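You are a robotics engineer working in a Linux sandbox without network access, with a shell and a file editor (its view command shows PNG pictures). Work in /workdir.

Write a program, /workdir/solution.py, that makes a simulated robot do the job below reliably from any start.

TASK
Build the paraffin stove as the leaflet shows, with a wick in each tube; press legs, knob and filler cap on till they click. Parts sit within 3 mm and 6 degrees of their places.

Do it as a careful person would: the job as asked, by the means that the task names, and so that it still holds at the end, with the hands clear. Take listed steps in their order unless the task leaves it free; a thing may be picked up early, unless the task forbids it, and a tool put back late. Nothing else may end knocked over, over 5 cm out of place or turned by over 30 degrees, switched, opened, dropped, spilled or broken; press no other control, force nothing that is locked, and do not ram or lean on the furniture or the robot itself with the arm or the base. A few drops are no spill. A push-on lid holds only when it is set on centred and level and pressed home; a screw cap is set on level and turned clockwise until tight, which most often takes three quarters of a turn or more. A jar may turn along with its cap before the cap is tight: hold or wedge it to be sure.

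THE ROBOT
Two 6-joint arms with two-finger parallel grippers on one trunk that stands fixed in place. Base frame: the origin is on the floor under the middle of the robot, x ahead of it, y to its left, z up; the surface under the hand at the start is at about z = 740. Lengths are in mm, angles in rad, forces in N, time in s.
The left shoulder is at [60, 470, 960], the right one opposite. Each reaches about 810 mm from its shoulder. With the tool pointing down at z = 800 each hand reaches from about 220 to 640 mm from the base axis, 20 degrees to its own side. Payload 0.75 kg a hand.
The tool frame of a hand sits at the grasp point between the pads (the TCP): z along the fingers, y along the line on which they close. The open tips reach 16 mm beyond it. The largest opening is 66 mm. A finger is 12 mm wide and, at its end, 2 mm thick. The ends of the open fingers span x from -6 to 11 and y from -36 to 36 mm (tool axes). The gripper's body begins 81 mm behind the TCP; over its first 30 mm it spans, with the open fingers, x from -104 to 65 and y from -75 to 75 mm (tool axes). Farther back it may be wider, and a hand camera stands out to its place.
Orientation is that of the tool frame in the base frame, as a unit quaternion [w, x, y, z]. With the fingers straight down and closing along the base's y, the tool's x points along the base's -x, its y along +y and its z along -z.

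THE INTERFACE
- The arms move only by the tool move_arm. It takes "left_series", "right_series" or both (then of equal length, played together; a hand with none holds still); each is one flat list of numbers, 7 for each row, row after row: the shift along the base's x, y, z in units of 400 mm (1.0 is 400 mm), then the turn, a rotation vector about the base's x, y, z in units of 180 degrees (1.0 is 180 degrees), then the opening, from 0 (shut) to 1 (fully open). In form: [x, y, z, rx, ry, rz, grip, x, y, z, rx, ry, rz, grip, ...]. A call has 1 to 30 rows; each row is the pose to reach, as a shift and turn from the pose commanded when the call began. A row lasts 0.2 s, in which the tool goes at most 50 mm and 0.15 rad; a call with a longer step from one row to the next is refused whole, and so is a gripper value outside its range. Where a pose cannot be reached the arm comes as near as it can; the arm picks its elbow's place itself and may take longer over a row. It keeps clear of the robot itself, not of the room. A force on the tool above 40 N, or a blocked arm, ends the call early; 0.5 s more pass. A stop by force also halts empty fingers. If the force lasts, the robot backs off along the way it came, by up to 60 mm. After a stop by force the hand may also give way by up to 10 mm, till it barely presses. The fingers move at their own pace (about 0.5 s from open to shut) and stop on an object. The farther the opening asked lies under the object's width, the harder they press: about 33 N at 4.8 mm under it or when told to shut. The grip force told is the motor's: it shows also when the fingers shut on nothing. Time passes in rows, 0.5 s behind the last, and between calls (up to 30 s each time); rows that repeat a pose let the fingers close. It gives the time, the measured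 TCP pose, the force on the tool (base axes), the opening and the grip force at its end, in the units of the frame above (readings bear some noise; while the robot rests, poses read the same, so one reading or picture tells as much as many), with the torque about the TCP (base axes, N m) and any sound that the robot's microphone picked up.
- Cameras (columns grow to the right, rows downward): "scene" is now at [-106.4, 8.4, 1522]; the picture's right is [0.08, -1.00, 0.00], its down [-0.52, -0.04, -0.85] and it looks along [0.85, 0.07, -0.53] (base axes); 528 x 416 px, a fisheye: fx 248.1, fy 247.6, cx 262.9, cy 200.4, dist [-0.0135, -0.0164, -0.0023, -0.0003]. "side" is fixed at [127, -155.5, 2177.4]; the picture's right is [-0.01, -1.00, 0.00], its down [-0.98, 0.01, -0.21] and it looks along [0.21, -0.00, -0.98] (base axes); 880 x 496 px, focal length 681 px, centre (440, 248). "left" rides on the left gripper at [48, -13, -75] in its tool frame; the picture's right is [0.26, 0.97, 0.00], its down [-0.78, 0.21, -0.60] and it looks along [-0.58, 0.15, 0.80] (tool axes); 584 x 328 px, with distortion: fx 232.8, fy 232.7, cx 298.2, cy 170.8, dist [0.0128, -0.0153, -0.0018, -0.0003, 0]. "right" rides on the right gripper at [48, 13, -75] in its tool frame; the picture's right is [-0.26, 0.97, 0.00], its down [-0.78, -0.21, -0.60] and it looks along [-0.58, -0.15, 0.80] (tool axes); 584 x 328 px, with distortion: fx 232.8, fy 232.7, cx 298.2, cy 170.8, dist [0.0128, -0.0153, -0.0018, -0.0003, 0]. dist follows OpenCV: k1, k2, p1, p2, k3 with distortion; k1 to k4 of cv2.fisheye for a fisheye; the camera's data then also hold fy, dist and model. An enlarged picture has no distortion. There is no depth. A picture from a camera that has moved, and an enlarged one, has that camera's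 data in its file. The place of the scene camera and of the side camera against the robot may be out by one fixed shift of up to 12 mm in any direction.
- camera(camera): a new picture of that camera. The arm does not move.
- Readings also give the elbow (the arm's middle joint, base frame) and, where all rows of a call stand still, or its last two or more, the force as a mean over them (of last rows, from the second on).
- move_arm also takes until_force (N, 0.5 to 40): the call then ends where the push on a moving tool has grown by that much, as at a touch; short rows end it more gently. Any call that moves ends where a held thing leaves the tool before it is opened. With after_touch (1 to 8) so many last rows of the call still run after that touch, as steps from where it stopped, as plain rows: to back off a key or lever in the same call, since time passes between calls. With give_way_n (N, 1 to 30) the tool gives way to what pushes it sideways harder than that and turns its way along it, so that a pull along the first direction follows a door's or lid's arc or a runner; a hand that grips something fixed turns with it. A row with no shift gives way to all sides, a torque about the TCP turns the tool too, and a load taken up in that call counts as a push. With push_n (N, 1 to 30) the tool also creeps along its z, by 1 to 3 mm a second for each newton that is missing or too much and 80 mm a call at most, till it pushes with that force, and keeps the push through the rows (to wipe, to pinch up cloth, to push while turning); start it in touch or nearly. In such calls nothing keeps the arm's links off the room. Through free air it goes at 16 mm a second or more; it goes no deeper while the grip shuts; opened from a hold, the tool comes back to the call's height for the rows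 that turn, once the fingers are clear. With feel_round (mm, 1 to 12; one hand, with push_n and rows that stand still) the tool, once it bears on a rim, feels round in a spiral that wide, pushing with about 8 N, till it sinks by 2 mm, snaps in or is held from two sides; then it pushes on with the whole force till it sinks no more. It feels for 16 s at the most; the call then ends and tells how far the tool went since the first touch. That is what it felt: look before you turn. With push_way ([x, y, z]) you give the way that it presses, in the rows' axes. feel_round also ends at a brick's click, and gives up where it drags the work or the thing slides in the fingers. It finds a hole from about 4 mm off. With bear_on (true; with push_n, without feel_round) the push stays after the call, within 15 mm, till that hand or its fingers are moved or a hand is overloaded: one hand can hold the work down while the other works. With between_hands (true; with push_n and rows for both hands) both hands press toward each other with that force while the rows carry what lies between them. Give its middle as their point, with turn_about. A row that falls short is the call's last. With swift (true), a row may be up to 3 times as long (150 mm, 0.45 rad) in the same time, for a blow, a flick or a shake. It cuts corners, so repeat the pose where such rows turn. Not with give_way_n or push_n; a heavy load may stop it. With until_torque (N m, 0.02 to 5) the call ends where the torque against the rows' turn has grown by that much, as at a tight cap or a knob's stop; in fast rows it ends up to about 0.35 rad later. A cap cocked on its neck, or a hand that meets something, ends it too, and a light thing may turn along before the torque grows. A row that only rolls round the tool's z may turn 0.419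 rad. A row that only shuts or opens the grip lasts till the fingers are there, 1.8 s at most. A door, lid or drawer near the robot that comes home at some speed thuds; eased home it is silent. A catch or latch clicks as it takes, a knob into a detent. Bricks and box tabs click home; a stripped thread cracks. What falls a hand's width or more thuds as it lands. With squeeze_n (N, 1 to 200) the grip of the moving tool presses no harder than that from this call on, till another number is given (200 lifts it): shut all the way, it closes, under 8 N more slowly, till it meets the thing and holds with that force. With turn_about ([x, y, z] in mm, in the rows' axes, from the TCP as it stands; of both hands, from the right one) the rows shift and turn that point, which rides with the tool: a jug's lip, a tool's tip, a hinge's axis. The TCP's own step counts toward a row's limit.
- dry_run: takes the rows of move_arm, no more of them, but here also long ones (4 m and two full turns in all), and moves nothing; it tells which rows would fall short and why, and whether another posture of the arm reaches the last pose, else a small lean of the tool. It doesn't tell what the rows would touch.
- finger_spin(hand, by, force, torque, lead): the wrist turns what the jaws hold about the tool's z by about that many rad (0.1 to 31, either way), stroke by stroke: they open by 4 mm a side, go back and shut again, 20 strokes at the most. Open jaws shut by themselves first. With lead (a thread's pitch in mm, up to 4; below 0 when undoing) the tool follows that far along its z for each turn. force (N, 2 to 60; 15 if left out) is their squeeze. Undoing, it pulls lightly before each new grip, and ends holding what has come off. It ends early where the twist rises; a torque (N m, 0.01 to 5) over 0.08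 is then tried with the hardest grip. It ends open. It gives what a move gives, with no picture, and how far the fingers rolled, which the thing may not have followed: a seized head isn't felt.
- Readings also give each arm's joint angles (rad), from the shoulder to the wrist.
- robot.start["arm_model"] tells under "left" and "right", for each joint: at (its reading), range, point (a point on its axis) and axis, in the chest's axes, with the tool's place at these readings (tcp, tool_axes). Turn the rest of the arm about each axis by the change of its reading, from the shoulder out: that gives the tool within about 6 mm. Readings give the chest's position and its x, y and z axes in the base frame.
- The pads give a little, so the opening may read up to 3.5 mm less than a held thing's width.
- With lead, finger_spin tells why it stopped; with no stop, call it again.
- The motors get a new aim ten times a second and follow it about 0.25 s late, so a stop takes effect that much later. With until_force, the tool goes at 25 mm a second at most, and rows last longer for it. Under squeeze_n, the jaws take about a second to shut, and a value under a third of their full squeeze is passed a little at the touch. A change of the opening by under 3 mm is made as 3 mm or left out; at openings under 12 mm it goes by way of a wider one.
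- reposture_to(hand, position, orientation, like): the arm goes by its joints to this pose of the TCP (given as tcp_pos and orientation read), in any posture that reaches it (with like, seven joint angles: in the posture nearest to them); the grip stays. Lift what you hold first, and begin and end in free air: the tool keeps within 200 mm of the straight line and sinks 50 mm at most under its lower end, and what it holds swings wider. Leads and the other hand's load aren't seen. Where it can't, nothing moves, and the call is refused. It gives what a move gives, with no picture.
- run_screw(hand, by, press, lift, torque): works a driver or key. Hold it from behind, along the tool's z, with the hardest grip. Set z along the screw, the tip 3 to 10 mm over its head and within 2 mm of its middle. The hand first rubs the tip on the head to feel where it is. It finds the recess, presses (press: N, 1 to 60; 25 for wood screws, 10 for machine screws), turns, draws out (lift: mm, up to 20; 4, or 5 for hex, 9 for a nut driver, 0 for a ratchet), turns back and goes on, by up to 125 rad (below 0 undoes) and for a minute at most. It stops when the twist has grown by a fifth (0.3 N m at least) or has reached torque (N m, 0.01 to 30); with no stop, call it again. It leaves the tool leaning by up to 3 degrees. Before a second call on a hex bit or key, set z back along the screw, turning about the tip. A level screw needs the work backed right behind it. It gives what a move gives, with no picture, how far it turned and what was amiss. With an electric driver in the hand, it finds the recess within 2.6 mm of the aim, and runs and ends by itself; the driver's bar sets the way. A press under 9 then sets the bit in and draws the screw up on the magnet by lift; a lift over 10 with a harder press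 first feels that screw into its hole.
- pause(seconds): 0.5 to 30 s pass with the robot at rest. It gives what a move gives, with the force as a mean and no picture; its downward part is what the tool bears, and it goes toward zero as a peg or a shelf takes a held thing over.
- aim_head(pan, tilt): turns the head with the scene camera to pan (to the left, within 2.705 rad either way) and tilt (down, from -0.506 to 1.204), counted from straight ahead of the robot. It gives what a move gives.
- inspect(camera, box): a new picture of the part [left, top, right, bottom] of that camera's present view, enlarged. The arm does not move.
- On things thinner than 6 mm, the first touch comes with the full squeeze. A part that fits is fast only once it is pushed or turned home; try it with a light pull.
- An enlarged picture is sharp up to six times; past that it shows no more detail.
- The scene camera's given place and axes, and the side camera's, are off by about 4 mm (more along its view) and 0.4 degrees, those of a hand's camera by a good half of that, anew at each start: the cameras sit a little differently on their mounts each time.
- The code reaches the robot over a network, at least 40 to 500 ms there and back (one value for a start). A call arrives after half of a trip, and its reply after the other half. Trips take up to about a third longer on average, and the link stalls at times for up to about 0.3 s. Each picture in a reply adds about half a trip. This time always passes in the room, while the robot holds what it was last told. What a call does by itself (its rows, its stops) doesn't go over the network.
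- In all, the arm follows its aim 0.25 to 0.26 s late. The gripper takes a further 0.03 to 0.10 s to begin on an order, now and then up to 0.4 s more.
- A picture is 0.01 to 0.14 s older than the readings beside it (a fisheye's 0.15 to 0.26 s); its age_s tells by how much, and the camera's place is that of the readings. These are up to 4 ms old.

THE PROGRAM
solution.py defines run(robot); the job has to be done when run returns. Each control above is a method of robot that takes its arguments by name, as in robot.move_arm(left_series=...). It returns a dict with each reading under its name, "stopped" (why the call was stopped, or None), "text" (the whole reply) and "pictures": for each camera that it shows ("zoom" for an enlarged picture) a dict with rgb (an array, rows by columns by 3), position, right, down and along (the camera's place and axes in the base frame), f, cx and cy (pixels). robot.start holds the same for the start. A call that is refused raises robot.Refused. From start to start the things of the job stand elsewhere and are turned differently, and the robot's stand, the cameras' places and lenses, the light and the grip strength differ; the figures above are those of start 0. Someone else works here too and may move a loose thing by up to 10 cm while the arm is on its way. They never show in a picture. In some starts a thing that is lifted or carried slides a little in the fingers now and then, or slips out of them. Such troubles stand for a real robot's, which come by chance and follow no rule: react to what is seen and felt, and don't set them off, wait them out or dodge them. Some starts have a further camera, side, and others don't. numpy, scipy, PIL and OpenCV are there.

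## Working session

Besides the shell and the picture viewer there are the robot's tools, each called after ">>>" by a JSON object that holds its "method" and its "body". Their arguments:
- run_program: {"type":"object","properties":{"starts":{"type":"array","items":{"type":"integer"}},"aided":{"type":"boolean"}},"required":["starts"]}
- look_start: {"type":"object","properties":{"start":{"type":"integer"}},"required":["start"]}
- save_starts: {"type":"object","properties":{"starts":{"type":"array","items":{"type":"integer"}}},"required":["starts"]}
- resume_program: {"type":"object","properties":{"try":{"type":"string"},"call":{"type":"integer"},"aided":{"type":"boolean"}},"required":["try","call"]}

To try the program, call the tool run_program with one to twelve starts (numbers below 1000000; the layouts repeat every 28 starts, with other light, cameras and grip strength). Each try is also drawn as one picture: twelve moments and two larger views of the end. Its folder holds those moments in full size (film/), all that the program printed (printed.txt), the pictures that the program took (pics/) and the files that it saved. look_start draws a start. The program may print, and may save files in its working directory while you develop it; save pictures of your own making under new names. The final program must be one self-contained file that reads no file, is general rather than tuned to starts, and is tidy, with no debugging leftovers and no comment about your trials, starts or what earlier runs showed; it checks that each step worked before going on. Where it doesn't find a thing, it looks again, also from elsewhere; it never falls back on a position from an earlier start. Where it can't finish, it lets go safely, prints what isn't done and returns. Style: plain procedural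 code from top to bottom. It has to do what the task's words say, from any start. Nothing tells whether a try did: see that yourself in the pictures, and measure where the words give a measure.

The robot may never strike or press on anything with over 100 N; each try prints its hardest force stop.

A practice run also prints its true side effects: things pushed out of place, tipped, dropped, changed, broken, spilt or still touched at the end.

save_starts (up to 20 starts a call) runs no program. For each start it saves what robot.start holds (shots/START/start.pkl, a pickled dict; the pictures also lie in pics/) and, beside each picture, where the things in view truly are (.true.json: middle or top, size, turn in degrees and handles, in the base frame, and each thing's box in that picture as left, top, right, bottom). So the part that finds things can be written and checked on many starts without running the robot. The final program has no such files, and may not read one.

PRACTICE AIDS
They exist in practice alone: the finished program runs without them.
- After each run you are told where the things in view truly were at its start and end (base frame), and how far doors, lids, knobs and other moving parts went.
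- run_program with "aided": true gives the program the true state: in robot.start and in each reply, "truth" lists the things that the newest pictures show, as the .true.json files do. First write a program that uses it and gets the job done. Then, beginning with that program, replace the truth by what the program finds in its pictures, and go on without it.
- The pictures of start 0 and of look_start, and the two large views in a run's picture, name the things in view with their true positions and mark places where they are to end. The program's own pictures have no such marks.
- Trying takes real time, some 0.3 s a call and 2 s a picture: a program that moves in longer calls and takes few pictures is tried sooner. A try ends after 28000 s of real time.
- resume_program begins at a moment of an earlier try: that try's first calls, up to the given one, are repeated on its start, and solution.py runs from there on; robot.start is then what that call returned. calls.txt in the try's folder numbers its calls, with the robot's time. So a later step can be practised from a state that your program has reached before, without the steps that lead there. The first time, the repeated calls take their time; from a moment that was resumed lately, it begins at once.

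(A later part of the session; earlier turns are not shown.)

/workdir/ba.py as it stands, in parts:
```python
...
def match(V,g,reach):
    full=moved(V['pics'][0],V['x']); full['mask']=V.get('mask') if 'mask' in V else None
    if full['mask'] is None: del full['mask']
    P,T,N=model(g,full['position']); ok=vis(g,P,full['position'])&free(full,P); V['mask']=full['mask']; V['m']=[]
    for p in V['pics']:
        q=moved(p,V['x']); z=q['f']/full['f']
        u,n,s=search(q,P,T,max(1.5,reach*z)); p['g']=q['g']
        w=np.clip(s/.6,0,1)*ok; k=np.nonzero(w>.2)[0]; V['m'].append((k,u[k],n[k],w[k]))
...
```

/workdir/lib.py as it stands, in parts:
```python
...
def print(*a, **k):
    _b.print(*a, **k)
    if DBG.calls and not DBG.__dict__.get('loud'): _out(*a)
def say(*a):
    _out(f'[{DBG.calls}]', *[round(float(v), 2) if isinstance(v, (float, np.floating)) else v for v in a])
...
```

```bash
cd /workdir && cat src/i_main.py; cat src/dbg.py; cat dev/common.py dev/full.py dev/drops.py
```

```text
# ---------------------------------------------------------------- the job

STEPS = ([('filler cap', shift(*NECK, 62.5)), ('knob', shift(*PIN, 88))]
         + [('wick', shift(*TUBES[i], 62)) for i in (7, 0, 6, 1, 5, 2, 4, 3)]
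         + [(name, shift(0, 0, 126)) for name in ('inner sleeve', 'outer sleeve', 'wind shield')]
         + [('flame spreader', shift(0, 0, 203))] + [('leg', shift(*p, 62)) for p in SOCKETS]
         + [('pot stand', shift(0, 0, 228))])


ATTEMPTS = 10


def prepare():
    """Calibrates both arms and the scene camera on the tank; starts over if the tank is moved meanwhile."""
    for _ in range(3):
        WORLD.tank_guess, WORLD.errors, WORLD.views = WORLD.tank.pose, np.zeros(40), []
        try:
            for arm in WORLD.arms:
                calibrate(arm)
                park(arm)
            return align_scene()
        except Trouble as trouble:
            print('trying again:', trouble)
            for arm in WORLD.arms:
                park(arm)
            find_stove()
    raise Trouble('the arms could not be calibrated')


def loose(name):
    return [t for t in WORLD.things if t.name == name and t not in WORLD.built]


def seat_for(name, nominal):
    """The seat in the base frame; the flame spreader's follows the inner sleeve half way."""
    seat = WORLD.tank.pose @ nominal
    for part in WORLD.built:
        if name == 'flame spreader' and part.shape is INNER:
            seat[:2, 3] = (seat[:2, 3] + carry(part.pose, INNER.height * UP)[:2]) / 2
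    return seat


def fetch(choices, seat):
    """Takes the handiest of these parts into a hand. Of like parts a hand prefers those on its own side, which leaves
    the others to the other hand. Where no good grip serves for the seat too, it gives the step that changes the grip."""
    plans = []
    for thing in sorted(choices, key=lambda t: t.tumbled):
        if thing.tumbled and any(plan.merit > -8 for plan in plans):
            break
        WORLD.current = thing
        if not thing.examined and (thing.tumbled or thing.shape is CAP):
            examine(thing)
        plans += filter(None, [plan_transfer(thing, seat)])
    middle = np.mean([t.pose[1, 3] for t in choices])
    best, detour = max(plans, default=None, key=lambda p: p.merit - 2 * p.thing.failures
                       + (p.thing.pose[1, 3] - middle) * p.arm.shoulder[1] / 12000), None
    thing = best.thing if best else thing
    if best is None or best.merit < (-8.5 if thing.shape in WIDE else -12):
        plan, step = plan_offer(thing, seat) if thing.shape in WIDE else None, hand_over
        if plan is None and thing.shape is not STAND:
            plan, step = plan_stopover(thing, seat), set_down
        if plan and (best is None or plan.merit > best.merit + 5 + 4 * thing.detours):
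            best, detour = plan, step
    if best is None:
        thing.examined = False
        examine(thing)
        raise Trouble(f'the {thing.name} cannot be gripped where it is')
    WORLD.current = thing
    pick_up(best)
    return detour


def back_off():
    """Takes the hands out of tight spots; a part that has clicked stays where it is."""
    for arm in WORLD.arms:
        try:
            if arm.load and arm.load.fast:
                release(arm)
            withdraw(arm)
        except Trouble as trouble:
            print('while backing off:', trouble)


def attempt(name, nominal):
    """One go at a part, from wherever it is; tells whether the part then sits in its place."""
    find_missing()
    thing, detour = WORLD.current, None
    if thing and not thing.arm and not thing.shape.craft.press and in_place(thing, seat_for(name, nominal)):
        return seated(thing, seat_for(name, nominal))
    if thing is None or thing.arm is None:
        in_the_way = [t for t in loose(name) if norm((t.pose - WORLD.tank.pose)[:2, 3]) < TANK.radius]
        detour = fetch(in_the_way or loose(name), seat_for(name, nominal))
    follow_stove()
    seat, thing = seat_for(name, nominal), WORLD.current
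    plan = plan_place(thing, seat) if not detour and thing.failures % 4 < 3 else None
    if plan:
        put_in(thing, seat, plan.postures)
        return thing.fast if thing.shape.craft.press else seated(thing, seat)
    thing.detours += 1
    detour = detour or (hand_over if thing.shape is STAND else set_down)
    detour(thing, seat)
    return False


def install(name, nominal):
    """Fits one part, and starts over if a step fails."""
    WORLD.current = None
    for _ in range(ATTEMPTS):
        try:
            done = attempt(name, nominal)
        except (Trouble, WORLD.robot.Refused) as trouble:
            print('trying again:', trouble)
            back_off()
            done = WORLD.current is not None and WORLD.current.fast
        thing = WORLD.current
        if done:
            if thing.fast or thing.shape is WICK:
                thing.pose = seat_for(name, nominal)
            return WORLD.built.append(thing)
        if thing:
            thing.failures += 1
    raise Trouble(f'the {name} could not be fitted')


def clear_away():
    """Sets down what a hand still holds and takes both hands away."""
    back_off()
    for arm in WORLD.arms:
        try:
            if arm.load:
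                set_down(arm.load, None)
            park(arm)
        except (Trouble, WORLD.robot.Refused) as trouble:
            print('while clearing away:', trouble)


def run(robot):
    steps = list(STEPS)
    try:
        begin(robot)
        prepare()
        while steps:
            install(*steps[0])
            steps.pop(0)
        print('the stove is built')
    except (Trouble, robot.Refused) as trouble:
        print(f'stopped: {trouble}; not fitted:', ', '.join(name for name, _ in steps))
    clear_away()
import pickle as _pickle, types as _types, time as _time, sys as _sys, traceback as _tb, os as _os
np.set_printoptions(precision=2, suppress=True, linewidth=200)
class _P(_pickle.Pickler):
    def reducer_override(self, o):
        return (_types.SimpleNamespace, (), dict(vars(o))) if type(o) is Record else NotImplemented
class _U(_pickle.Unpickler):
    def find_class(self, m, n): return Record if n == 'SimpleNamespace' else super().find_class(m, n)
class _pk:
    dump = staticmethod(lambda o, f: (_P(f).dump(o), f.close()))
    load = staticmethod(lambda f: _U(f).load())
DBG = Record(n=0, log=[], calls=0, t0=_time.time(), fits=[], truth={}, spent={}, now=0, glides=[], fit_time=0)
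import builtins as _b
def _out(*a):
    if WORLD.robot is None and not DBG.calls or DBG.__dict__.get('loud'): return _b.print(*a)
    with open('say.txt', 'a') as f: _b.print(*a, file=f)
def print(*a, **k):
    _b.print(*a, **k)
    if DBG.calls and not DBG.__dict__.get('loud'): _out(*a)
def say(*a):
    _out(f'[{DBG.calls}]', *[round(float(v), 2) if isinstance(v, (float, np.floating)) else v for v in a])
def overlay(pic, items, s=1):
    im = (255 * (pic.rgb[:, :, ::-1] / 255.) ** 0.7).astype(np.uint8)
    im = cv2.resize(im, None, fx=s, fy=s, interpolation=cv2.INTER_CUBIC)
    for uv, col in items:
        for u in uv:
            if np.abs(u).max() < 5000: cv2.circle(im, tuple(np.round(((u + .5) * s - .5) * 16).astype(int)), 9, col, -1, cv2.LINE_AA, 4)
    return im[::-1, ::-1].copy() if pic.arm else im
def shape_name(shape): return ([k for k, v in globals().items() if v is shape] + ['STOVE'])[0]
class Spy:
    def __init__(self, robot): self.r = robot; self.start = robot.start; self.Refused = robot.Refused
    def __getattr__(self, name):
        def f(**kw):
            t0 = _time.time(); r = getattr(self.r, name)(**kw); DBG.calls += 1; DBG.spent[name] = DBG.spent.get(name, 0) + _time.time() - t0; DBG.now = r.get('time_s', DBG.now)
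            for t in r.get('truth') or []: DBG.truth[(t['name'], round(t['centre'][0] / 20), round(t['centre'][1] / 20))] = t
            DBG.log.append((name, kw, {k: v for k, v in r.items() if k not in ('pictures', 'truth')})); DBG.last = r
            if r.get('stopped'): say('STOPPED', name, r['stopped'].replace('the force on the tool passed its limit at', 'F').replace('(the readings are from after the stop)', '')[:110])
            for l in r.get('text', '').split('\n'):
                if any(w in l for w in ('sound', 'click', 'thud', 'heard')): say('SOUND', l[:150])
            return r
        return f
def slim(o):
    d = {k: v for k, v in vars(o).items() if k not in ('fields', 'arm', 'stance', 'rgb')}
    d['arm'] = o.arm.side if o.arm else None; d['stance'] = [(q, w) for _, q, w in o.stance]; d['camera'] = camera_pose(o)
    return d
_develop = develop
def develop(p, arm):
    pic = _develop(p, arm); pic.id = DBG.calls
    return pic
def keep(pic, name):
    _pk.dump(dict(slim(pic), rgb=pic.rgb), open(name + '.pic', 'wb'))
def save_state(name):
    robot = WORLD.robot; WORLD.robot = None
    for p in [WORLD.scene] + [a.whole for a in WORLD.arms]: p.fields = {}
    shapes = [t.shape for t in WORLD.things]
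    for t in WORLD.things: t.shape = shape_name(t.shape) if any(v is t.shape for v in globals().values()) else t.shape
    _pk.dump(WORLD, open(f'{name}.state', 'wb')); WORLD.robot = robot
    for t, s in zip(WORLD.things, shapes): t.shape = s
    say('state', name)
def load_state(path, robot=None):
    vars(WORLD).update(vars(_pk.load(open(path, 'rb')))); WORLD.robot = robot
    for t in WORLD.things:
        if isinstance(t.shape, str): t.shape = globals()[t.shape]
def load_pic(path):
    d = _pk.load(open(path, 'rb')); d['arm'] = {a.side: a for a in WORLD.arms}.get(d['arm']); d['fields'] = {}
    d['stance'] = [(a, q, w) for a, (q, w) in zip(WORLD.arms, d['stance'])]
    return Record(**d)
_fit = fit
def fit(shape, guess, slacks, pics, others):
    t0 = _time.time(); r = _fit(shape, guess, slacks, pics, others); DBG.fit_time += _time.time() - t0
    if DBG.__dict__.get('quiet'): return r
    nm = shape_name(shape); DBG.n += 1
    d = gap(r.pose, guess, shape.middle)
    say(f'  fit{DBG.n}', nm, [p.id for p in pics], f'sc {r.score:.2f} n {r.count}', d[:3], d[3:] / DEG)
    if WORLD.robot:
        for p in pics:
            if not _os.path.exists(f'p{p.id}.pic'): keep(p, f'p{p.id}')
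        DBG.fits.append(dict(n=DBG.n, shape=nm, guess=guess, slacks=slacks, pics=[p.id for p in pics], others=others, pose=r.pose, score=r.score,
                             uv=[s.uv + s.A @ r.x if r.count else s.uv for s in r.seen]))
    return r
def guarded(job, robot):
    try: job(Spy(robot))
    except Exception: print(_tb.format_exc()[-600:])
    _pk.dump((DBG.log, DBG.fits, DBG.truth), open('log.pkl', 'wb'))
    _pk.dump(DBG.glides, open('glides.pkl', 'wb'))
    say('real time', _time.time() - DBG.t0, {k: round(v) for k, v in DBG.spent.items()}, 'fits', DBG.fit_time)
def named(n): return [t for t in WORLD.things if t.name == n]
def named(n): return [t for t in WORLD.things if t.name == n]
def resume(path, robot):
    load_state(path, robot); take(robot.start)
    if not WORLD.built: WORLD.built = [WORLD.tank]
    for t in WORLD.things:
        if not isinstance(vars(t).get('failures'), int): t.failures = 0
        vars(t).setdefault('examined', False); vars(t).setdefault('missed', False); vars(t).setdefault('home', None); vars(t).setdefault('detours', 0); vars(t).setdefault('not_at', []); t.last = None if np.ndim(vars(t).get('last')) != 1 else t.last; vars(t).setdefault('fast', False); vars(t).setdefault('tumbled', t.shape is KNOB)
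    for p in [WORLD.scene] + [a.whole for a in WORLD.arms]: vars(p).setdefault('fix', np.eye(4))
    for a in WORLD.arms: vars(a).setdefault('bearing', False); vars(a).setdefault('retreat', None)
def traced(name, show):
    f = globals()[name]
    def g(*a, **k):
        r = f(*a, **k); say(name, *show(r, *a, **k)); return r
    globals()[name] = g
def _rel(t, seat):
    R = inv(seat) @ pose_of(t); return R[:3, 3], R[:2, 2] / DEG
def _F(arm): return DBG.last.get(arm.side + '_wrist_force')
traced('measure', lambda r, t, seat, p: _rel(t, seat))
traced('enter', lambda r, t, seat: (r, *_rel(t, seat), _F(t.arm)))
traced('press', lambda r, arm, t, home, forces: (r, len(forces), gap(tool_pose(arm), home, PAD)[:3]))
traced('tamp', lambda r, t, seat: (t.fast,))
traced('seated', lambda r, t, seat: (r, t.name, *_rel(t, seat)))
traced('set_down', lambda r, t, place: (t.name, t.pose[:3, 3], t.pose[:3, 2]))
traced('search', lambda r, t, *a: (t.name, *((carry(t.pose, t.shape.middle).round(), t.pose[:3, 2]) if r else ('not found',))))
traced('pick_up', lambda r, p: (p.thing.name, p.arm.side, f'{p.merit:.1f} t{np.arccos(-p.grip[2,2])/DEG:.0f}{"u" if p.grip[2,0]>0 else "d"} h{carry(p.grip, PAD)[2]:.0f}', 'width', p.arm.width, _F(p.arm)))
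_install = install
def install(name, nominal):
    _install(name, nominal); say('=== DONE', name, len(WORLD.built) - 1, 'time', DBG.now, 'real', _time.time() - DBG.t0); save_state(f's{len(WORLD.built) - 1}_{DBG.calls}')
_run = run
_glide = glide
def glide(arm, goal, pace=18., free=True):
    q0, drag, n0 = arm.q, arm.drag.copy(), DBG.calls; r = _glide(arm, goal, pace, free)
    DBG.glides.append(dict(call=DBG.calls, side=arm.side, q0=q0, goal=solve(arm, goal), q=arm.q, drag=drag, free=free, pace=pace, miss=gap(tool_pose(arm), goal, PAD), load=arm.load.name if arm.load else None,
                           by=_sys._getframe(1).f_code.co_name + '<' + _sys._getframe(2).f_code.co_name, way=gap(goal, tool_pose(arm, q0), PAD)))
    return r
_prepare = prepare
def prepare():
    save_state(f'b_{DBG.calls}'); _prepare(); save_state(f's0_{DBG.calls}')
def run(robot): guarded(_run, robot)
# practice only: opens the fingers during a carry to stand for a slip
DROP = Record(rng=None, todo={}, seen=set())
_hop = hop
def hop(arm, q, splits=2):
    t = arm.load; step = len(WORLD.built)
    if t is not None and DROP.todo.get(step) is not None:
        goal = tool_pose(arm, q)[:3, 3]; length = norm(goal - tool_pose(arm)[:3, 3])
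        if DROP.todo[step] > length and norm((goal - WORLD.tank.pose[:3, 3])[:2]) > 130: DROP.todo[step] -= length
        else:
            share = min(DROP.todo.pop(step) / length, 1)
            _hop(arm, arm.q + share * (q - arm.q))
            say('DROP', t.name, carry(inv(WORLD.tank.pose) @ pose_of(t), t.shape.middle).round())
            arm.load = None; set_grip(arm, arm.width + 8); arm.load = t; set_grip(arm, 0)
    return _hop(arm, q, splits)
def run(robot):
    DROP.rng = np.random.default_rng(int(abs(robot.start['left_tcp_pos'][0] * 1000 + robot.start['right_tcp_pos'][1] * 70)))
    for step in PICK(DROP.rng): DROP.todo[int(step)] = DROP.rng.uniform(30, 300)
    guarded(_run, robot)
```

```bash
cd /workdir && grep -h "trying again\|stopped:\|while " runs/02[5-9]_*/printed.txt runs/03*/printed.txt | sort | uniq -c | sort -rn; ls runs/031_start55 | grep -v "\.pic$\|\.state$"; ls shots | head -40; python3 - <<'E'
import json,glob
f=sorted(glob.glob('/workdir/shots/0/pics/*scene*.true.json'))
print(f)
d=json.load(open(f[0]))
for t in (d if isinstance(d,list) else d.get('things',d)): print(str(t)[:260])
E
```

```text
      9 trying again: the leg cannot be gripped where it is
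      8 trying again: the left arm could not be calibrated
      8 trying again: the knob cannot be gripped where it is
      7 trying again: the right arm was held up
      5 trying again: the filler cap does not go home
      4 trying again: the pot stand has slipped out of the fingers
      4 trying again: the outer sleeve cannot be gripped where it is
      3 trying again: the knob lies otherwise than it seemed
      2 trying again: the right arm could not be calibrated
      2 trying again: the pot stand lies otherwise than it seemed
      2 trying again: the pot stand is no longer where it was
      2 trying again: the leg has slipped out of the fingers
      2 trying again: the knob is no longer where it was
      2 stopped: the arms could not be calibrated; not fitted: filler cap, knob, wick, wick, wick, wick, wick, wick, wick, wick, inner sleeve, outer sleeve, wind shield, flame spreader, leg, leg, leg, pot stand
      1 while clearing away: there is no place for the pot stand
      1 trying again: the wind shield has shifted in the fingers
      1 trying again: the stove is no longer where it was
      1 trying again: the pot stand cannot be handed over
      1 trying again: the outer sleeve is no longer where it was
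      1 trying again: the outer sleeve has slipped out of the fingers
      1 trying again: the leg does not go home
      1 trying again: the left arm was held up
      1 trying again: the knob has slipped out of the fingers
      1 trying again: the flame spreader lies otherwise than it seemed
      1 trying again: the flame spreader is no longer where it was
      1 trying again: the flame spreader has slipped out of the fingers
      1 trying again: the fingers missed the knob
      1 trying again: the filler cap has shifted in the fingers
      1 stopped: the pot stand could not be fitted; not fitted: pot stand
      1 stopped: the leg could not be fitted; not fitted: leg, leg, pot stand
      1 stopped: the knob could not be fitted; not fitted: knob, wick, wick, wick, wick, wick, wick, wick, wick, inner sleeve, outer sleeve, wind shield, flame spreader, leg, leg, leg, pot stand
      1 stopped: row 2 steps farther than a row can; nothing moved; not fitted: outer sleeve, wind shield, flame spreader, leg, leg, leg, pot stand
calls.txt
film
film.png
glides.pkl
log.pkl
pics
printed.txt
say.txt
solution.py
0
1
10
11
12
13
14
15
16
17
18
19
2
20
21
22
23
24
25
26
27
3
4
5
6
7
8
9
['/workdir/shots/0/pics/000_scene.true.json']
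{'name': 'stove tank', 'centre': [482.0, -171.0, 819.0], 'size': [224.0, 230.0, 135.0], 'yaw': -90.0, 'tilt': 0, 'foot_top_z': [752.0, 887.0], 'box': [293, 250, 357, 314]}
{'name': 'glass fibre wick', 'centre': [320.0, 164.0, 793.0], 'size': [8.0, 8.0, 83.0], 'yaw': -90.0, 'tilt': 0, 'foot_top_z': [752.0, 835.0]}
{'name': 'glass fibre wick', 'centre': [320.0, 128.0, 793.0], 'size': [8.0, 8.0, 83.0], 'yaw': -90.0, 'tilt': 0, 'foot_top_z': [752.0, 835.0]}
{'name': 'glass fibre wick', 'centre': [320.0, 92.0, 793.0], 'size': [8.0, 8.0, 83.0], 'yaw': -90.0, 'tilt': 0, 'foot_top_z': [752.0, 835.0]}
{'name': 'glass fibre wick', 'centre': [320.0, 56.0, 793.0], 'size': [8.0, 8.0, 83.0], 'yaw': -90.0, 'tilt': 0, 'foot_top_z': [752.0, 835.0]}
{'name': 'glass fibre wick', 'centre': [365.0, 164.0, 793.0], 'size': [8.0, 8.0, 83.0], 'yaw': -90.0, 'tilt': 0, 'foot_top_z': [752.0, 835.0]}
{'name': 'glass fibre wick', 'centre': [365.0, 128.0, 793.0], 'size': [8.0, 8.0, 83.0], 'yaw': -90.0, 'tilt': 0, 'foot_top_z': [752.0, 835.0]}
{'name': 'glass fibre wick', 'centre': [365.0, 92.0, 793.0], 'size': [8.0, 8.0, 83.0], 'yaw': -90.0, 'tilt': 0, 'foot_top_z': [752.0, 835.0]}
{'name': 'glass fibre wick', 'centre': [365.0, 56.0, 793.0], 'size': [8.0, 8.0, 83.0], 'yaw': -90.0, 'tilt': 0, 'foot_top_z': [752.0, 835.0]}
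{'name': 'inner sleeve', 'centre': [415.0, -346.0, 794.0], 'size': [58.0, 58.0, 85.0], 'yaw': -90.0, 'tilt': 0, 'foot_top_z': [752.0, 837.0], 'box': [360, 281, 383, 308]}
{'name': 'outer sleeve', 'centre': [398.0, -492.0, 797.0], 'size': [100.0, 100.0, 90.0], 'yaw': 93.0, 'tilt': 0, 'foot_top_z': [752.0, 842.0], 'box': [388, 276, 424, 316]}
{'name': 'wind shield', 'centre': [579.0, -466.0, 798.0], 'size': [141.0, 141.0, 92.0], 'yaw': 98.0, 'tilt': 0, 'foot_top_z': [752.0, 844.0], 'box': [369, 243, 408, 285]}
{'name': 'flame spreader', 'centre': [325.0, -371.0, 766.0], 'size': [59.0, 59.0, 28.0], 'yaw': -90.0, 'tilt': 0, 'foot_top_z': [752.0, 780.0], 'box': [370, 311, 388, 328]}
{'name': 'pot stand', 'centre': [510.0, 84.0, 775.0], 'size': [200.0, 200.0, 23.0], 'yaw': -90.0, 'tilt': 0, 'foot_top_z': [764.0, 787.0], 'box': [232, 260, 284, 300]}
{'name': 'stove leg', 'centre': [320.0, 4.0, 840.0], 'size': [10.0, 10.0, 177.0], 'yaw': -90.0, 'tilt': 0, 'foot_top_z': [752.0, 929.0], 'box': [274, 294, 280, 320]}
{'name': 'stove leg', 'centre': [320.0, -36.0, 840.0], 'size': [10.0, 10.0, 177.0], 'yaw': -90.0, 'tilt': 0, 'foot_top_z': [752.0, 929.0], 'box': [287, 295, 294, 320]}
```

```bash
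cd /workdir && python3 - <<'E'
import re,glob,numpy as np,collections
D=collections.defaultdict(list)
for f in sorted(glob.glob('runs/0[23][0-9]_*/say.txt')):
    if int(f[5:8])<29: continue
    row={}
    for l in open(f):
        m=re.match(r'\[\d+\] seated (True|False) ([a-z ]+) \[(.*?)\] \[(.*?)\]',l)
        if m:
            p=np.array(m[3].split(),float); t=np.array(m[4].split(),float)
            D[m[2]].append((m[1]=='True',*p,*t)); row[m[2]]=p
    if 'flame spreader' in row: print(f[5:16], 'inner',row['inner sleeve'][:2],'spreader rel seat',row['flame spreader'][:2],'abs', np.round(np.hypot(*(row['flame spreader'][:2]+row['inner sleeve'][:2]/2)),1), 'outer',np.round(np.hypot(*row['outer sleeve'][:2]),1),'shield',np.round(np.hypot(*row['wind shield'][:2]),1), 'stand', row.get('pot stand'))
for k,v in D.items():
    v=np.array(v); r=np.hypot(v[:,1],v[:,2]); print(k,len(v),int((v[:,0]==0).sum()),'r mean %.2f max %.2f'%(r.mean(),r.max()),'z',v[:,3].mean().round(2),v[:,3].min(),v[:,3].max(),'tilt max',np.hypot(v[:,4],v[:,5]).max().round(1))
E
awk 'length>122 {print FILENAME": "FNR": "length}' src/[a-z]_*.py
```

```text
029_start30 inner [0.78 0.81] spreader rel seat [0.84 0.06] abs 1.3 outer 0.9 shield 0.9 stand [-0.06 -0.16 -2.82]
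029_start32 inner [0.69 0.42] spreader rel seat [-0.29 -0.33] abs 0.1 outer 2.1 shield 1.8 stand [-1.18 -0.19 -1.28]
029_start34 inner [0.09 0.06] spreader rel seat [ 0.08 -0.09] abs 0.1 outer 0.7 shield 0.5 stand [-1.16 -0.29 -2.26]
029_start35 inner [0.09 0.69] spreader rel seat [-0.77  0.61] abs 1.2 outer 2.1 shield 0.3 stand [-0.75 -1.18 -1.95]
029_start37 inner [-0.1   0.12] spreader rel seat [-0.59  0.64] abs 0.9 outer 0.8 shield 0.7 stand [-0.55 -0.3  -2.53]
029_start41 inner [0.51 1.35] spreader rel seat [0.95 1.14] abs 2.2 outer 1.3 shield 0.4 stand [-0.09  0.17 -0.93]
029_start43 inner [0.32 0.95] spreader rel seat [ 0.66 -0.06] abs 0.9 outer 1.3 shield 0.8 stand [-0.89  0.96 -1.14]
029_start47 inner [ 0.63 -0.75] spreader rel seat [-0.    0.29] abs 0.3 outer 0.2 shield 0.6 stand [ 0.11 -0.29 -1.74]
030_start36 inner [ 1.36 -0.69] spreader rel seat [ 0.14 -0.86] abs 1.5 outer 1.7 shield 1.3 stand [-1.2  -0.87 -0.68]
030_start38 inner [1.08 0.45] spreader rel seat [-0.22 -0.25] abs 0.3 outer 0.8 shield 1.4 stand [-0.31  0.57 -1.64]
030_start40 inner [0.57 1.04] spreader rel seat [-0.12  0.44] abs 1.0 outer 1.0 shield 1.1 stand [ 1.34 -0.23 -1.29]
030_start42 inner [0.44 1.86] spreader rel seat [0.39 0.14] abs 1.2 outer 0.4 shield 1.0 stand [-1.    0.83 -1.89]
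030_start44 inner [-0.05  0.26] spreader rel seat [ 1.08 -1.32] abs 1.6 outer 0.5 shield 1.5 stand [ 0.27 -0.69 -2.93]
030_start45 inner [ 0.68 -0.61] spreader rel seat [0.17 0.89] abs 0.8 outer 0.5 shield 0.5 stand [-0.64  1.08  0.07]
030_start49 inner [-0.37  0.32] spreader rel seat [-1.12  0.25] abs 1.4 outer 1.3 shield 1.1 stand [-0.25 -0.33 -2.34]
030_start51 inner [-0.    0.35] spreader rel seat [-0.15 -0.07] abs 0.2 outer 2.2 shield 1.1 stand [ 0.31  0.79 -1.39]
030_start52 inner [-0.82  0.69] spreader rel seat [1.16 0.84] abs 1.4 outer 1.1 shield 0.6 stand [-0.17 -0.68 -1.6 ]
030_start53 inner [0.87 1.12] spreader rel seat [-0.78  0.07] abs 0.7 outer 1.1 shield 0.3 stand [-1.03  0.98 -2.4 ]
030_start54 inner [0.47 0.71] spreader rel seat [-0.69 -0.38] abs 0.5 outer 0.5 shield 1.4 stand [-1.46 -0.36 -2.56]
031_start38 inner [0.2  0.55] spreader rel seat [1.07 0.15] abs 1.2 outer 1.0 shield 0.5 stand [-0.66  0.01 -3.03]
031_start40 inner [ 0.53 -0.22] spreader rel seat [0.5  1.74] abs 1.8 outer 2.1 shield 2.0 stand [-0.05  0.04 -1.75]
031_start46 inner [0.3  0.35] spreader rel seat [0.44 0.44] abs 0.9 outer 0.8 shield 0.7 stand [-0.59  0.43 -1.31]
031_start54 inner [0.43 0.92] spreader rel seat [0.57 0.88] abs 1.6 outer 1.4 shield 1.1 stand [-0.73 -0.3  -1.57]
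031_start55 inner [-0.61 -0.21] spreader rel seat [0.03 0.62] abs 0.6 outer 1.8 shield 0.8 stand [ 0.63  0.62 -2.06]
031_start70 inner [ 1.25 -0.19] spreader rel seat [1.05 0.37] abs 1.7 outer 2.2 shield 0.2 stand [ 0.22 -0.48 -1.12]
031_start74 inner [-0.43  1.38] spreader rel seat [-0.05  0.14] abs 0.9 outer 1.1 shield 0.8 stand [-0.39 -0.48 -3.08]
wick 216 0 r mean 0.41 max 1.33 z -0.04 -1.63 2.74 tilt max 1.9
inner sleeve 27 0 r mean 0.90 max 1.91 z 0.05 -1.39 1.42 tilt max 0.8
outer sleeve 28 2 r mean 1.28 max 3.36 z 0.04 -2.12 4.48 tilt max 2.6
wind shield 26 0 r mean 0.90 max 2.00 z -0.2 -1.28 1.14 tilt max 0.6
flame spreader 26 0 r mean 0.81 max 1.81 z 0.12 -1.2 1.23 tilt max 0.6
pot stand 27 1 r mean 0.85 max 1.50 z -1.9 -4.01 0.07 tilt max 1.1
src/b_shapes.py: 32: 131
src/b_shapes.py: 98: 123
src/d_motion.py: 49: 125
src/d_motion.py: 51: 124
src/e_calib.py: 3: 124
src/f_find.py: 6: 125
src/f_find.py: 205: 125
src/g_plan.py: 49: 125
src/g_plan.py: 68: 125
src/g_plan.py: 146: 123
```

```bash
cd /workdir && for f in $(grep -l "slipped" runs/*/say.txt); do echo "== $f"; grep -v "fit" $f | grep -B2 -A3 "slipped" | cut -c1-150 | grep -v "^--\|state"; done | head -150
```

```text
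== runs/029_start43/say.txt
[676] STOPPED move_arm stopped in row 7 (left hand): the held thing left the tool; the commanded pose is now the measured one
trying again: the leg has slipped out of the fingers
[686] pick_up leg left -0.0 t40u h161 width 8.5 [1.1, 0.4, -1.9]
[695] measure [-0.56  0.52 33.43] [ 0.55 -0.22]
[697] enter True [ 1.21  0.46 15.93] [-0.18  0.17] [-6.9, 7.1, -5.1]
== runs/030_start36/say.txt
[435] pick_up outer sleeve right -5.4 t50d h83 width 3.2 [2.5, -1.4, -3.2]
[438] STOPPED reposture_to stopped (right hand): the held thing left the tool; the commanded pose is now the measured one
trying again: the outer sleeve has slipped out of the fingers
[445] search outer sleeve [ 394. -312.  796.] [ 0. -0.  1.]
trying again: the outer sleeve cannot be gripped where it is
trying again: the outer sleeve cannot be gripped where it is
[536] STOPPED reposture_to stopped (right hand): the held thing left the tool; the commanded pose is now the measured one
[536] SOUND heard: thud
trying again: the flame spreader has slipped out of the fingers
[546] search flame spreader [ 517. -124.  766.] [-0.01  0.    1.  ]
[561] pick_up flame spreader right -0.4 t60d h21 width 12.5 [3.0, 3.9, -2.3]
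[572] measure [ 1.92  1.78 13.94] [ 0.02 -0.52]
```

```bash
cd /workdir && for f in $(grep -l "seated False" runs/0[23]*/say.txt | tail -4); do echo "== $f"; grep -v "fit" $f | grep -B3 -A7 "seated False" | cut -c1-150 | grep -v "^--\|state"; done | head -60
```

```text
== runs/029_start34/say.txt
[480] measure [  2.16  -0.68 107.05] [-3.22 -1.51]
[484] measure [ 0.17  0.2  18.18] [-0.01 -1.05]
[486] enter True [-0.2   1.77  2.03] [-0.16 -0.47] [2.5, 2.6, 0.9]
[494] seated False outer sleeve [ 1.2  -3.14  4.48] [-1.16  2.31]
[504] pick_up outer sleeve right -1.3 t28u h79 width 2.8 [5.7, 6.6, 3.3]
[513] measure [  1.52   0.85 102.23] [-2.05 -2.17]
[517] measure [-1.55 -1.23 18.4 ] [-0.03  0.07]
[519] enter True [1.64 0.39 0.86] [-0.53 -0.12] [10.3, 11.1, 4.9]
[524] seated True outer sleeve [ 0.55 -0.36  0.46] [-0.29 -0.05]
[524] === DONE outer sleeve 12 time 904.2 real 1207.77
== runs/030_start51/say.txt
[477] measure [ -3.02   2.   108.02] [ 0.26 -3.34]
[481] measure [-1.62  2.06 18.24] [-0.13 -1.2 ]
[485] enter True [ 3.49 -2.41  1.29] [-0.58  0.12] [1.7, -0.2, 1.4]
[494] seated False outer sleeve [-1.21  1.27  4.19] [ 1.28 -1.9 ]
[507] pick_up outer sleeve left -1.7 t40d h79 width 2.7 [-0.9, 0.2, -2.8]
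[515] measure [  3.47  -3.44 105.94] [-2.33  3.72]
[519] measure [-0.27  1.33 19.36] [-0.08 -0.72]
[525] enter True [ 0.87 -0.7   0.55] [-0.11  0.21] [4.1, -3.8, 1.8]
[530] seated True outer sleeve [ 0.52 -2.15 -0.38] [0.25 0.61]
[530] === DONE outer sleeve 12 time 777.8 real 1281.69
== runs/031_start74/say.txt
[633] pick_up pot stand left -8.3 t40u h-1 width 45.5 [7.1, -1.0, -4.3]
[644] measure [ 3.1   3.76 21.16] [0.11 0.53]
[647] enter True [0.4  0.87 1.86] [-0.1  -0.04] [-8.6, 4.3, -7.6]
[655] seated False pot stand [-0.21  0.61 -4.01] [0.67 0.07]
[666] pick_up pot stand left 2.2 t90d h2 width 2.9 [-0.1, -0.8, -3.8]
[677] measure [-0.17  4.06 20.06] [-0.11 -0.97]
[680] enter True [ 0.32 -0.12  3.36] [0.13 0.21] [-3.7, 1.7, -5.3]
[688] seated True pot stand [-0.39 -0.48 -3.08] [-0.22 -0.01]
[688] === DONE pot stand 18 time 1061.2 real 1636.33
the stove is built
```

```bash
cd /workdir && for d in runs/02[5-9]_* runs/03*; do s=$(grep -h "trying again\|stopped:\|while " $d/printed.txt | sed 's/trying again: the //' | cut -c1-60 | sort | uniq -c | awk '{$1=$1};1' | tr '\n' ';'); [ -n "$s" ] && echo "${d#runs/}: $s"; done; cat build.sh dev/full2.py; sed -n 1,60p dry.py | cut -c1-200
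```

```text
025_start0: 1 fingers missed the knob;9 leg cannot be gripped where it is;1 leg has slipped out of the fingers;1 stopped: the leg could not be fitted; not fitted: leg, leg,;
025_start20: 8 knob cannot be gripped where it is;1 knob has slipped out of the fingers;1 knob lies otherwise than it seemed;1 right arm could not be calibrated;1 stopped: the knob could not be fitted; not fitted: knob, wic;
026_start0: 3 left arm could not be calibrated;1 stopped: the arms could not be calibrated; not fitted: fille;
026_start20: 3 left arm could not be calibrated;1 stopped: the arms could not be calibrated; not fitted: fille;
027_start0: 1 leg does not go home;1 pot stand cannot be handed over;1 pot stand has slipped out of the fingers;1 right arm was held up;
027_start20: 1 knob lies otherwise than it seemed;1 left arm was held up;
028_start1: 1 pot stand has slipped out of the fingers;
028_start3: 1 left arm could not be calibrated;2 pot stand has slipped out of the fingers;2 pot stand is no longer where it was;6 right arm was held up;1 stopped: the pot stand could not be fitted; not fitted: pot;1 while clearing away: there is no place for the pot stand;
029_start37: 1 knob is no longer where it was;
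029_start43: 1 leg has slipped out of the fingers;1 right arm could not be calibrated;
030_start36: 1 flame spreader has slipped out of the fingers;4 outer sleeve cannot be gripped where it is;1 outer sleeve has slipped out of the fingers;
030_start38: 3 filler cap does not go home;1 knob is no longer where it was;
030_start40: 2 filler cap does not go home;1 filler cap has shifted in the fingers;1 outer sleeve is no longer where it was;
030_start44: 1 pot stand lies otherwise than it seemed;
030_start46: 1 stopped: row 2 steps farther than a row can; nothing moved;;
030_start49: 1 left arm could not be calibrated;
030_start52: 1 flame spreader is no longer where it was;
030_start54: 1 flame spreader lies otherwise than it seemed;1 stove is no longer where it was;1 wind shield has shifted in the fingers;
031_start40: 1 pot stand lies otherwise than it seemed;
031_start55: 1 knob lies otherwise than it seemed;
#!/bin/bash
cd /workdir; cat src/[a-z]_*.py src/dbg.py > lib.py
[ -n "$1" ] && cat lib.py dev/common.py $1 > solution.py
python3 -c "import ast;ast.parse(open('solution.py').read())"
KNOB.craft.press = CAP.craft.press = (2,)
def run(robot): guarded(_run, robot)
import lib,sys,time,json,glob,os
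from lib import *
DBG.quiet=True
N=Record(hops=0,plays=0,note=[])
def reposture(arm,aim): arm.q=arm.aim=np.array(aim); N.hops+=1; return {'stopped':None}
def play(arm,aims,**k):
    arm.q=arm.aim=np.array(aims[-1]); N.plays+=1; arm.width=arm.grip*66 if arm.grip else N.width
    return {'stopped':None}
lib.reposture,lib.play=reposture,play
lib.aim_for=lambda arm,q,way=None:q
lib.learn_drag=lambda *a:None
lib.refit=lambda t,p:True
lib.follow_stove=lambda:None
def pic(arm,*a): return Record(arm=arm,q=arm.q if arm else None,fix=np.eye(4),given=WORLD.scene.given)
lib.zoom=pic
lib.stove_picture=lambda arm,*a:[pic(arm)]
def fit(shape,guess,d,pics,o): return Record(pose=guess,score=.8,count=99,cover=np.eye(6)*(1e-6 if len(pics)>1 else 1))
lib.fit=fit
def press(a,t,h,f): t.fast=len(f)>3; return t.fast
lib.press=press
def release(a,f=lib.release):
    t=a.load; f(a)
    if t.arm: N.note.append('HANDED'); return
    if t.shape is WICK and t.pose[2,3]>800: t.pose=shift(0,0,-8)@t.pose
    else: t.pose=shift(0,0,2)@t.pose
lib.release=release
def pick_up(p,f=lib.pick_up):
    N.width=p.width-1.5 if p.width>3 else 3; N.note.append(f'{p.arm.side[0]}{p.merit:.0f}'+(f'(t{np.arccos(-p.grip[2,2])/DEG:.0f}{"u" if p.grip[2,0]>0 else "d"}h{carry(p.grip, PAD)[2]:.0f})' if os.env
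lib.pick_up=pick_up
def watch_from(*a,f=lib.watch_from):
    r=f(*a)
    if not r: N.note.append('BLIND')
    return r
lib.watch_from=watch_from
def set_down(*a,f=lib.set_down): N.note.append('STOPOVER'); f(*a)
lib.set_down=set_down
lib.print=lambda *a:N.note.append('['+' '.join(map(str,a))+']')
lib.ATTEMPTS=4
def tamp(*a,f=lib.tamp): N.width=0; f(*a)
lib.tamp=tamp
def named(n): return [t for t in WORLD.things if t.name == n]
def layout(s):
    d={}
    for f in glob.glob(f'shots/{s}/pics/*.true.json'):
        for t in json.load(open(f))['things']: d[t['name']]=np.array(t['centre'][:2])
    return d
import pickle; BLOBS=pickle.load(open("dev/blobs.pkl","rb"))
def setup(s,seed=0):
    known=os.path.exists(f'dev/survey{s}.state'); rng=np.random.default_rng(s+100*seed)
    load_state('runs/013_start11/found.state'); arms,scene,fix=WORLD.arms,WORLD.scene,WORLD.scene_fix
    load_state(f'dev/survey{s if known else 11}.state'); WORLD.arms,WORLD.scene,WORLD.scene_fix=arms,scene,fix
    scene.fix=np.eye(4)
    for a in arms: a.q=a.aim=a.rest; a.bearing=False; a.retreat=None; a.load=None; a.grip=1.; a.width=66.
    for t in WORLD.things: vars(t).update(missed=False,failures=0,detours=0,home=None,examined=True,fast=False,tumbled=t.shape is KNOB)
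    WORLD.robot=Record(Refused=KeyError); WORLD.built=[WORLD.tank]; WORLD.doubtful=False; WORLD.current=WORLD.worker=None
    d=layout(s); C=shift(d['stove tank'][0]+3,d['stove tank'][1],752)@inv(WORLD.tank.pose)
    for t in WORLD.things:
        if t.pose is not None: t.pose=C@t.pose
        if not known and t.name in d and t.shape in (INNER,OUTER,SHIELD,SPREADER): t.pose=shift(*d[t.name],752)
    for t in named('filler cap')+named('knob'):
```

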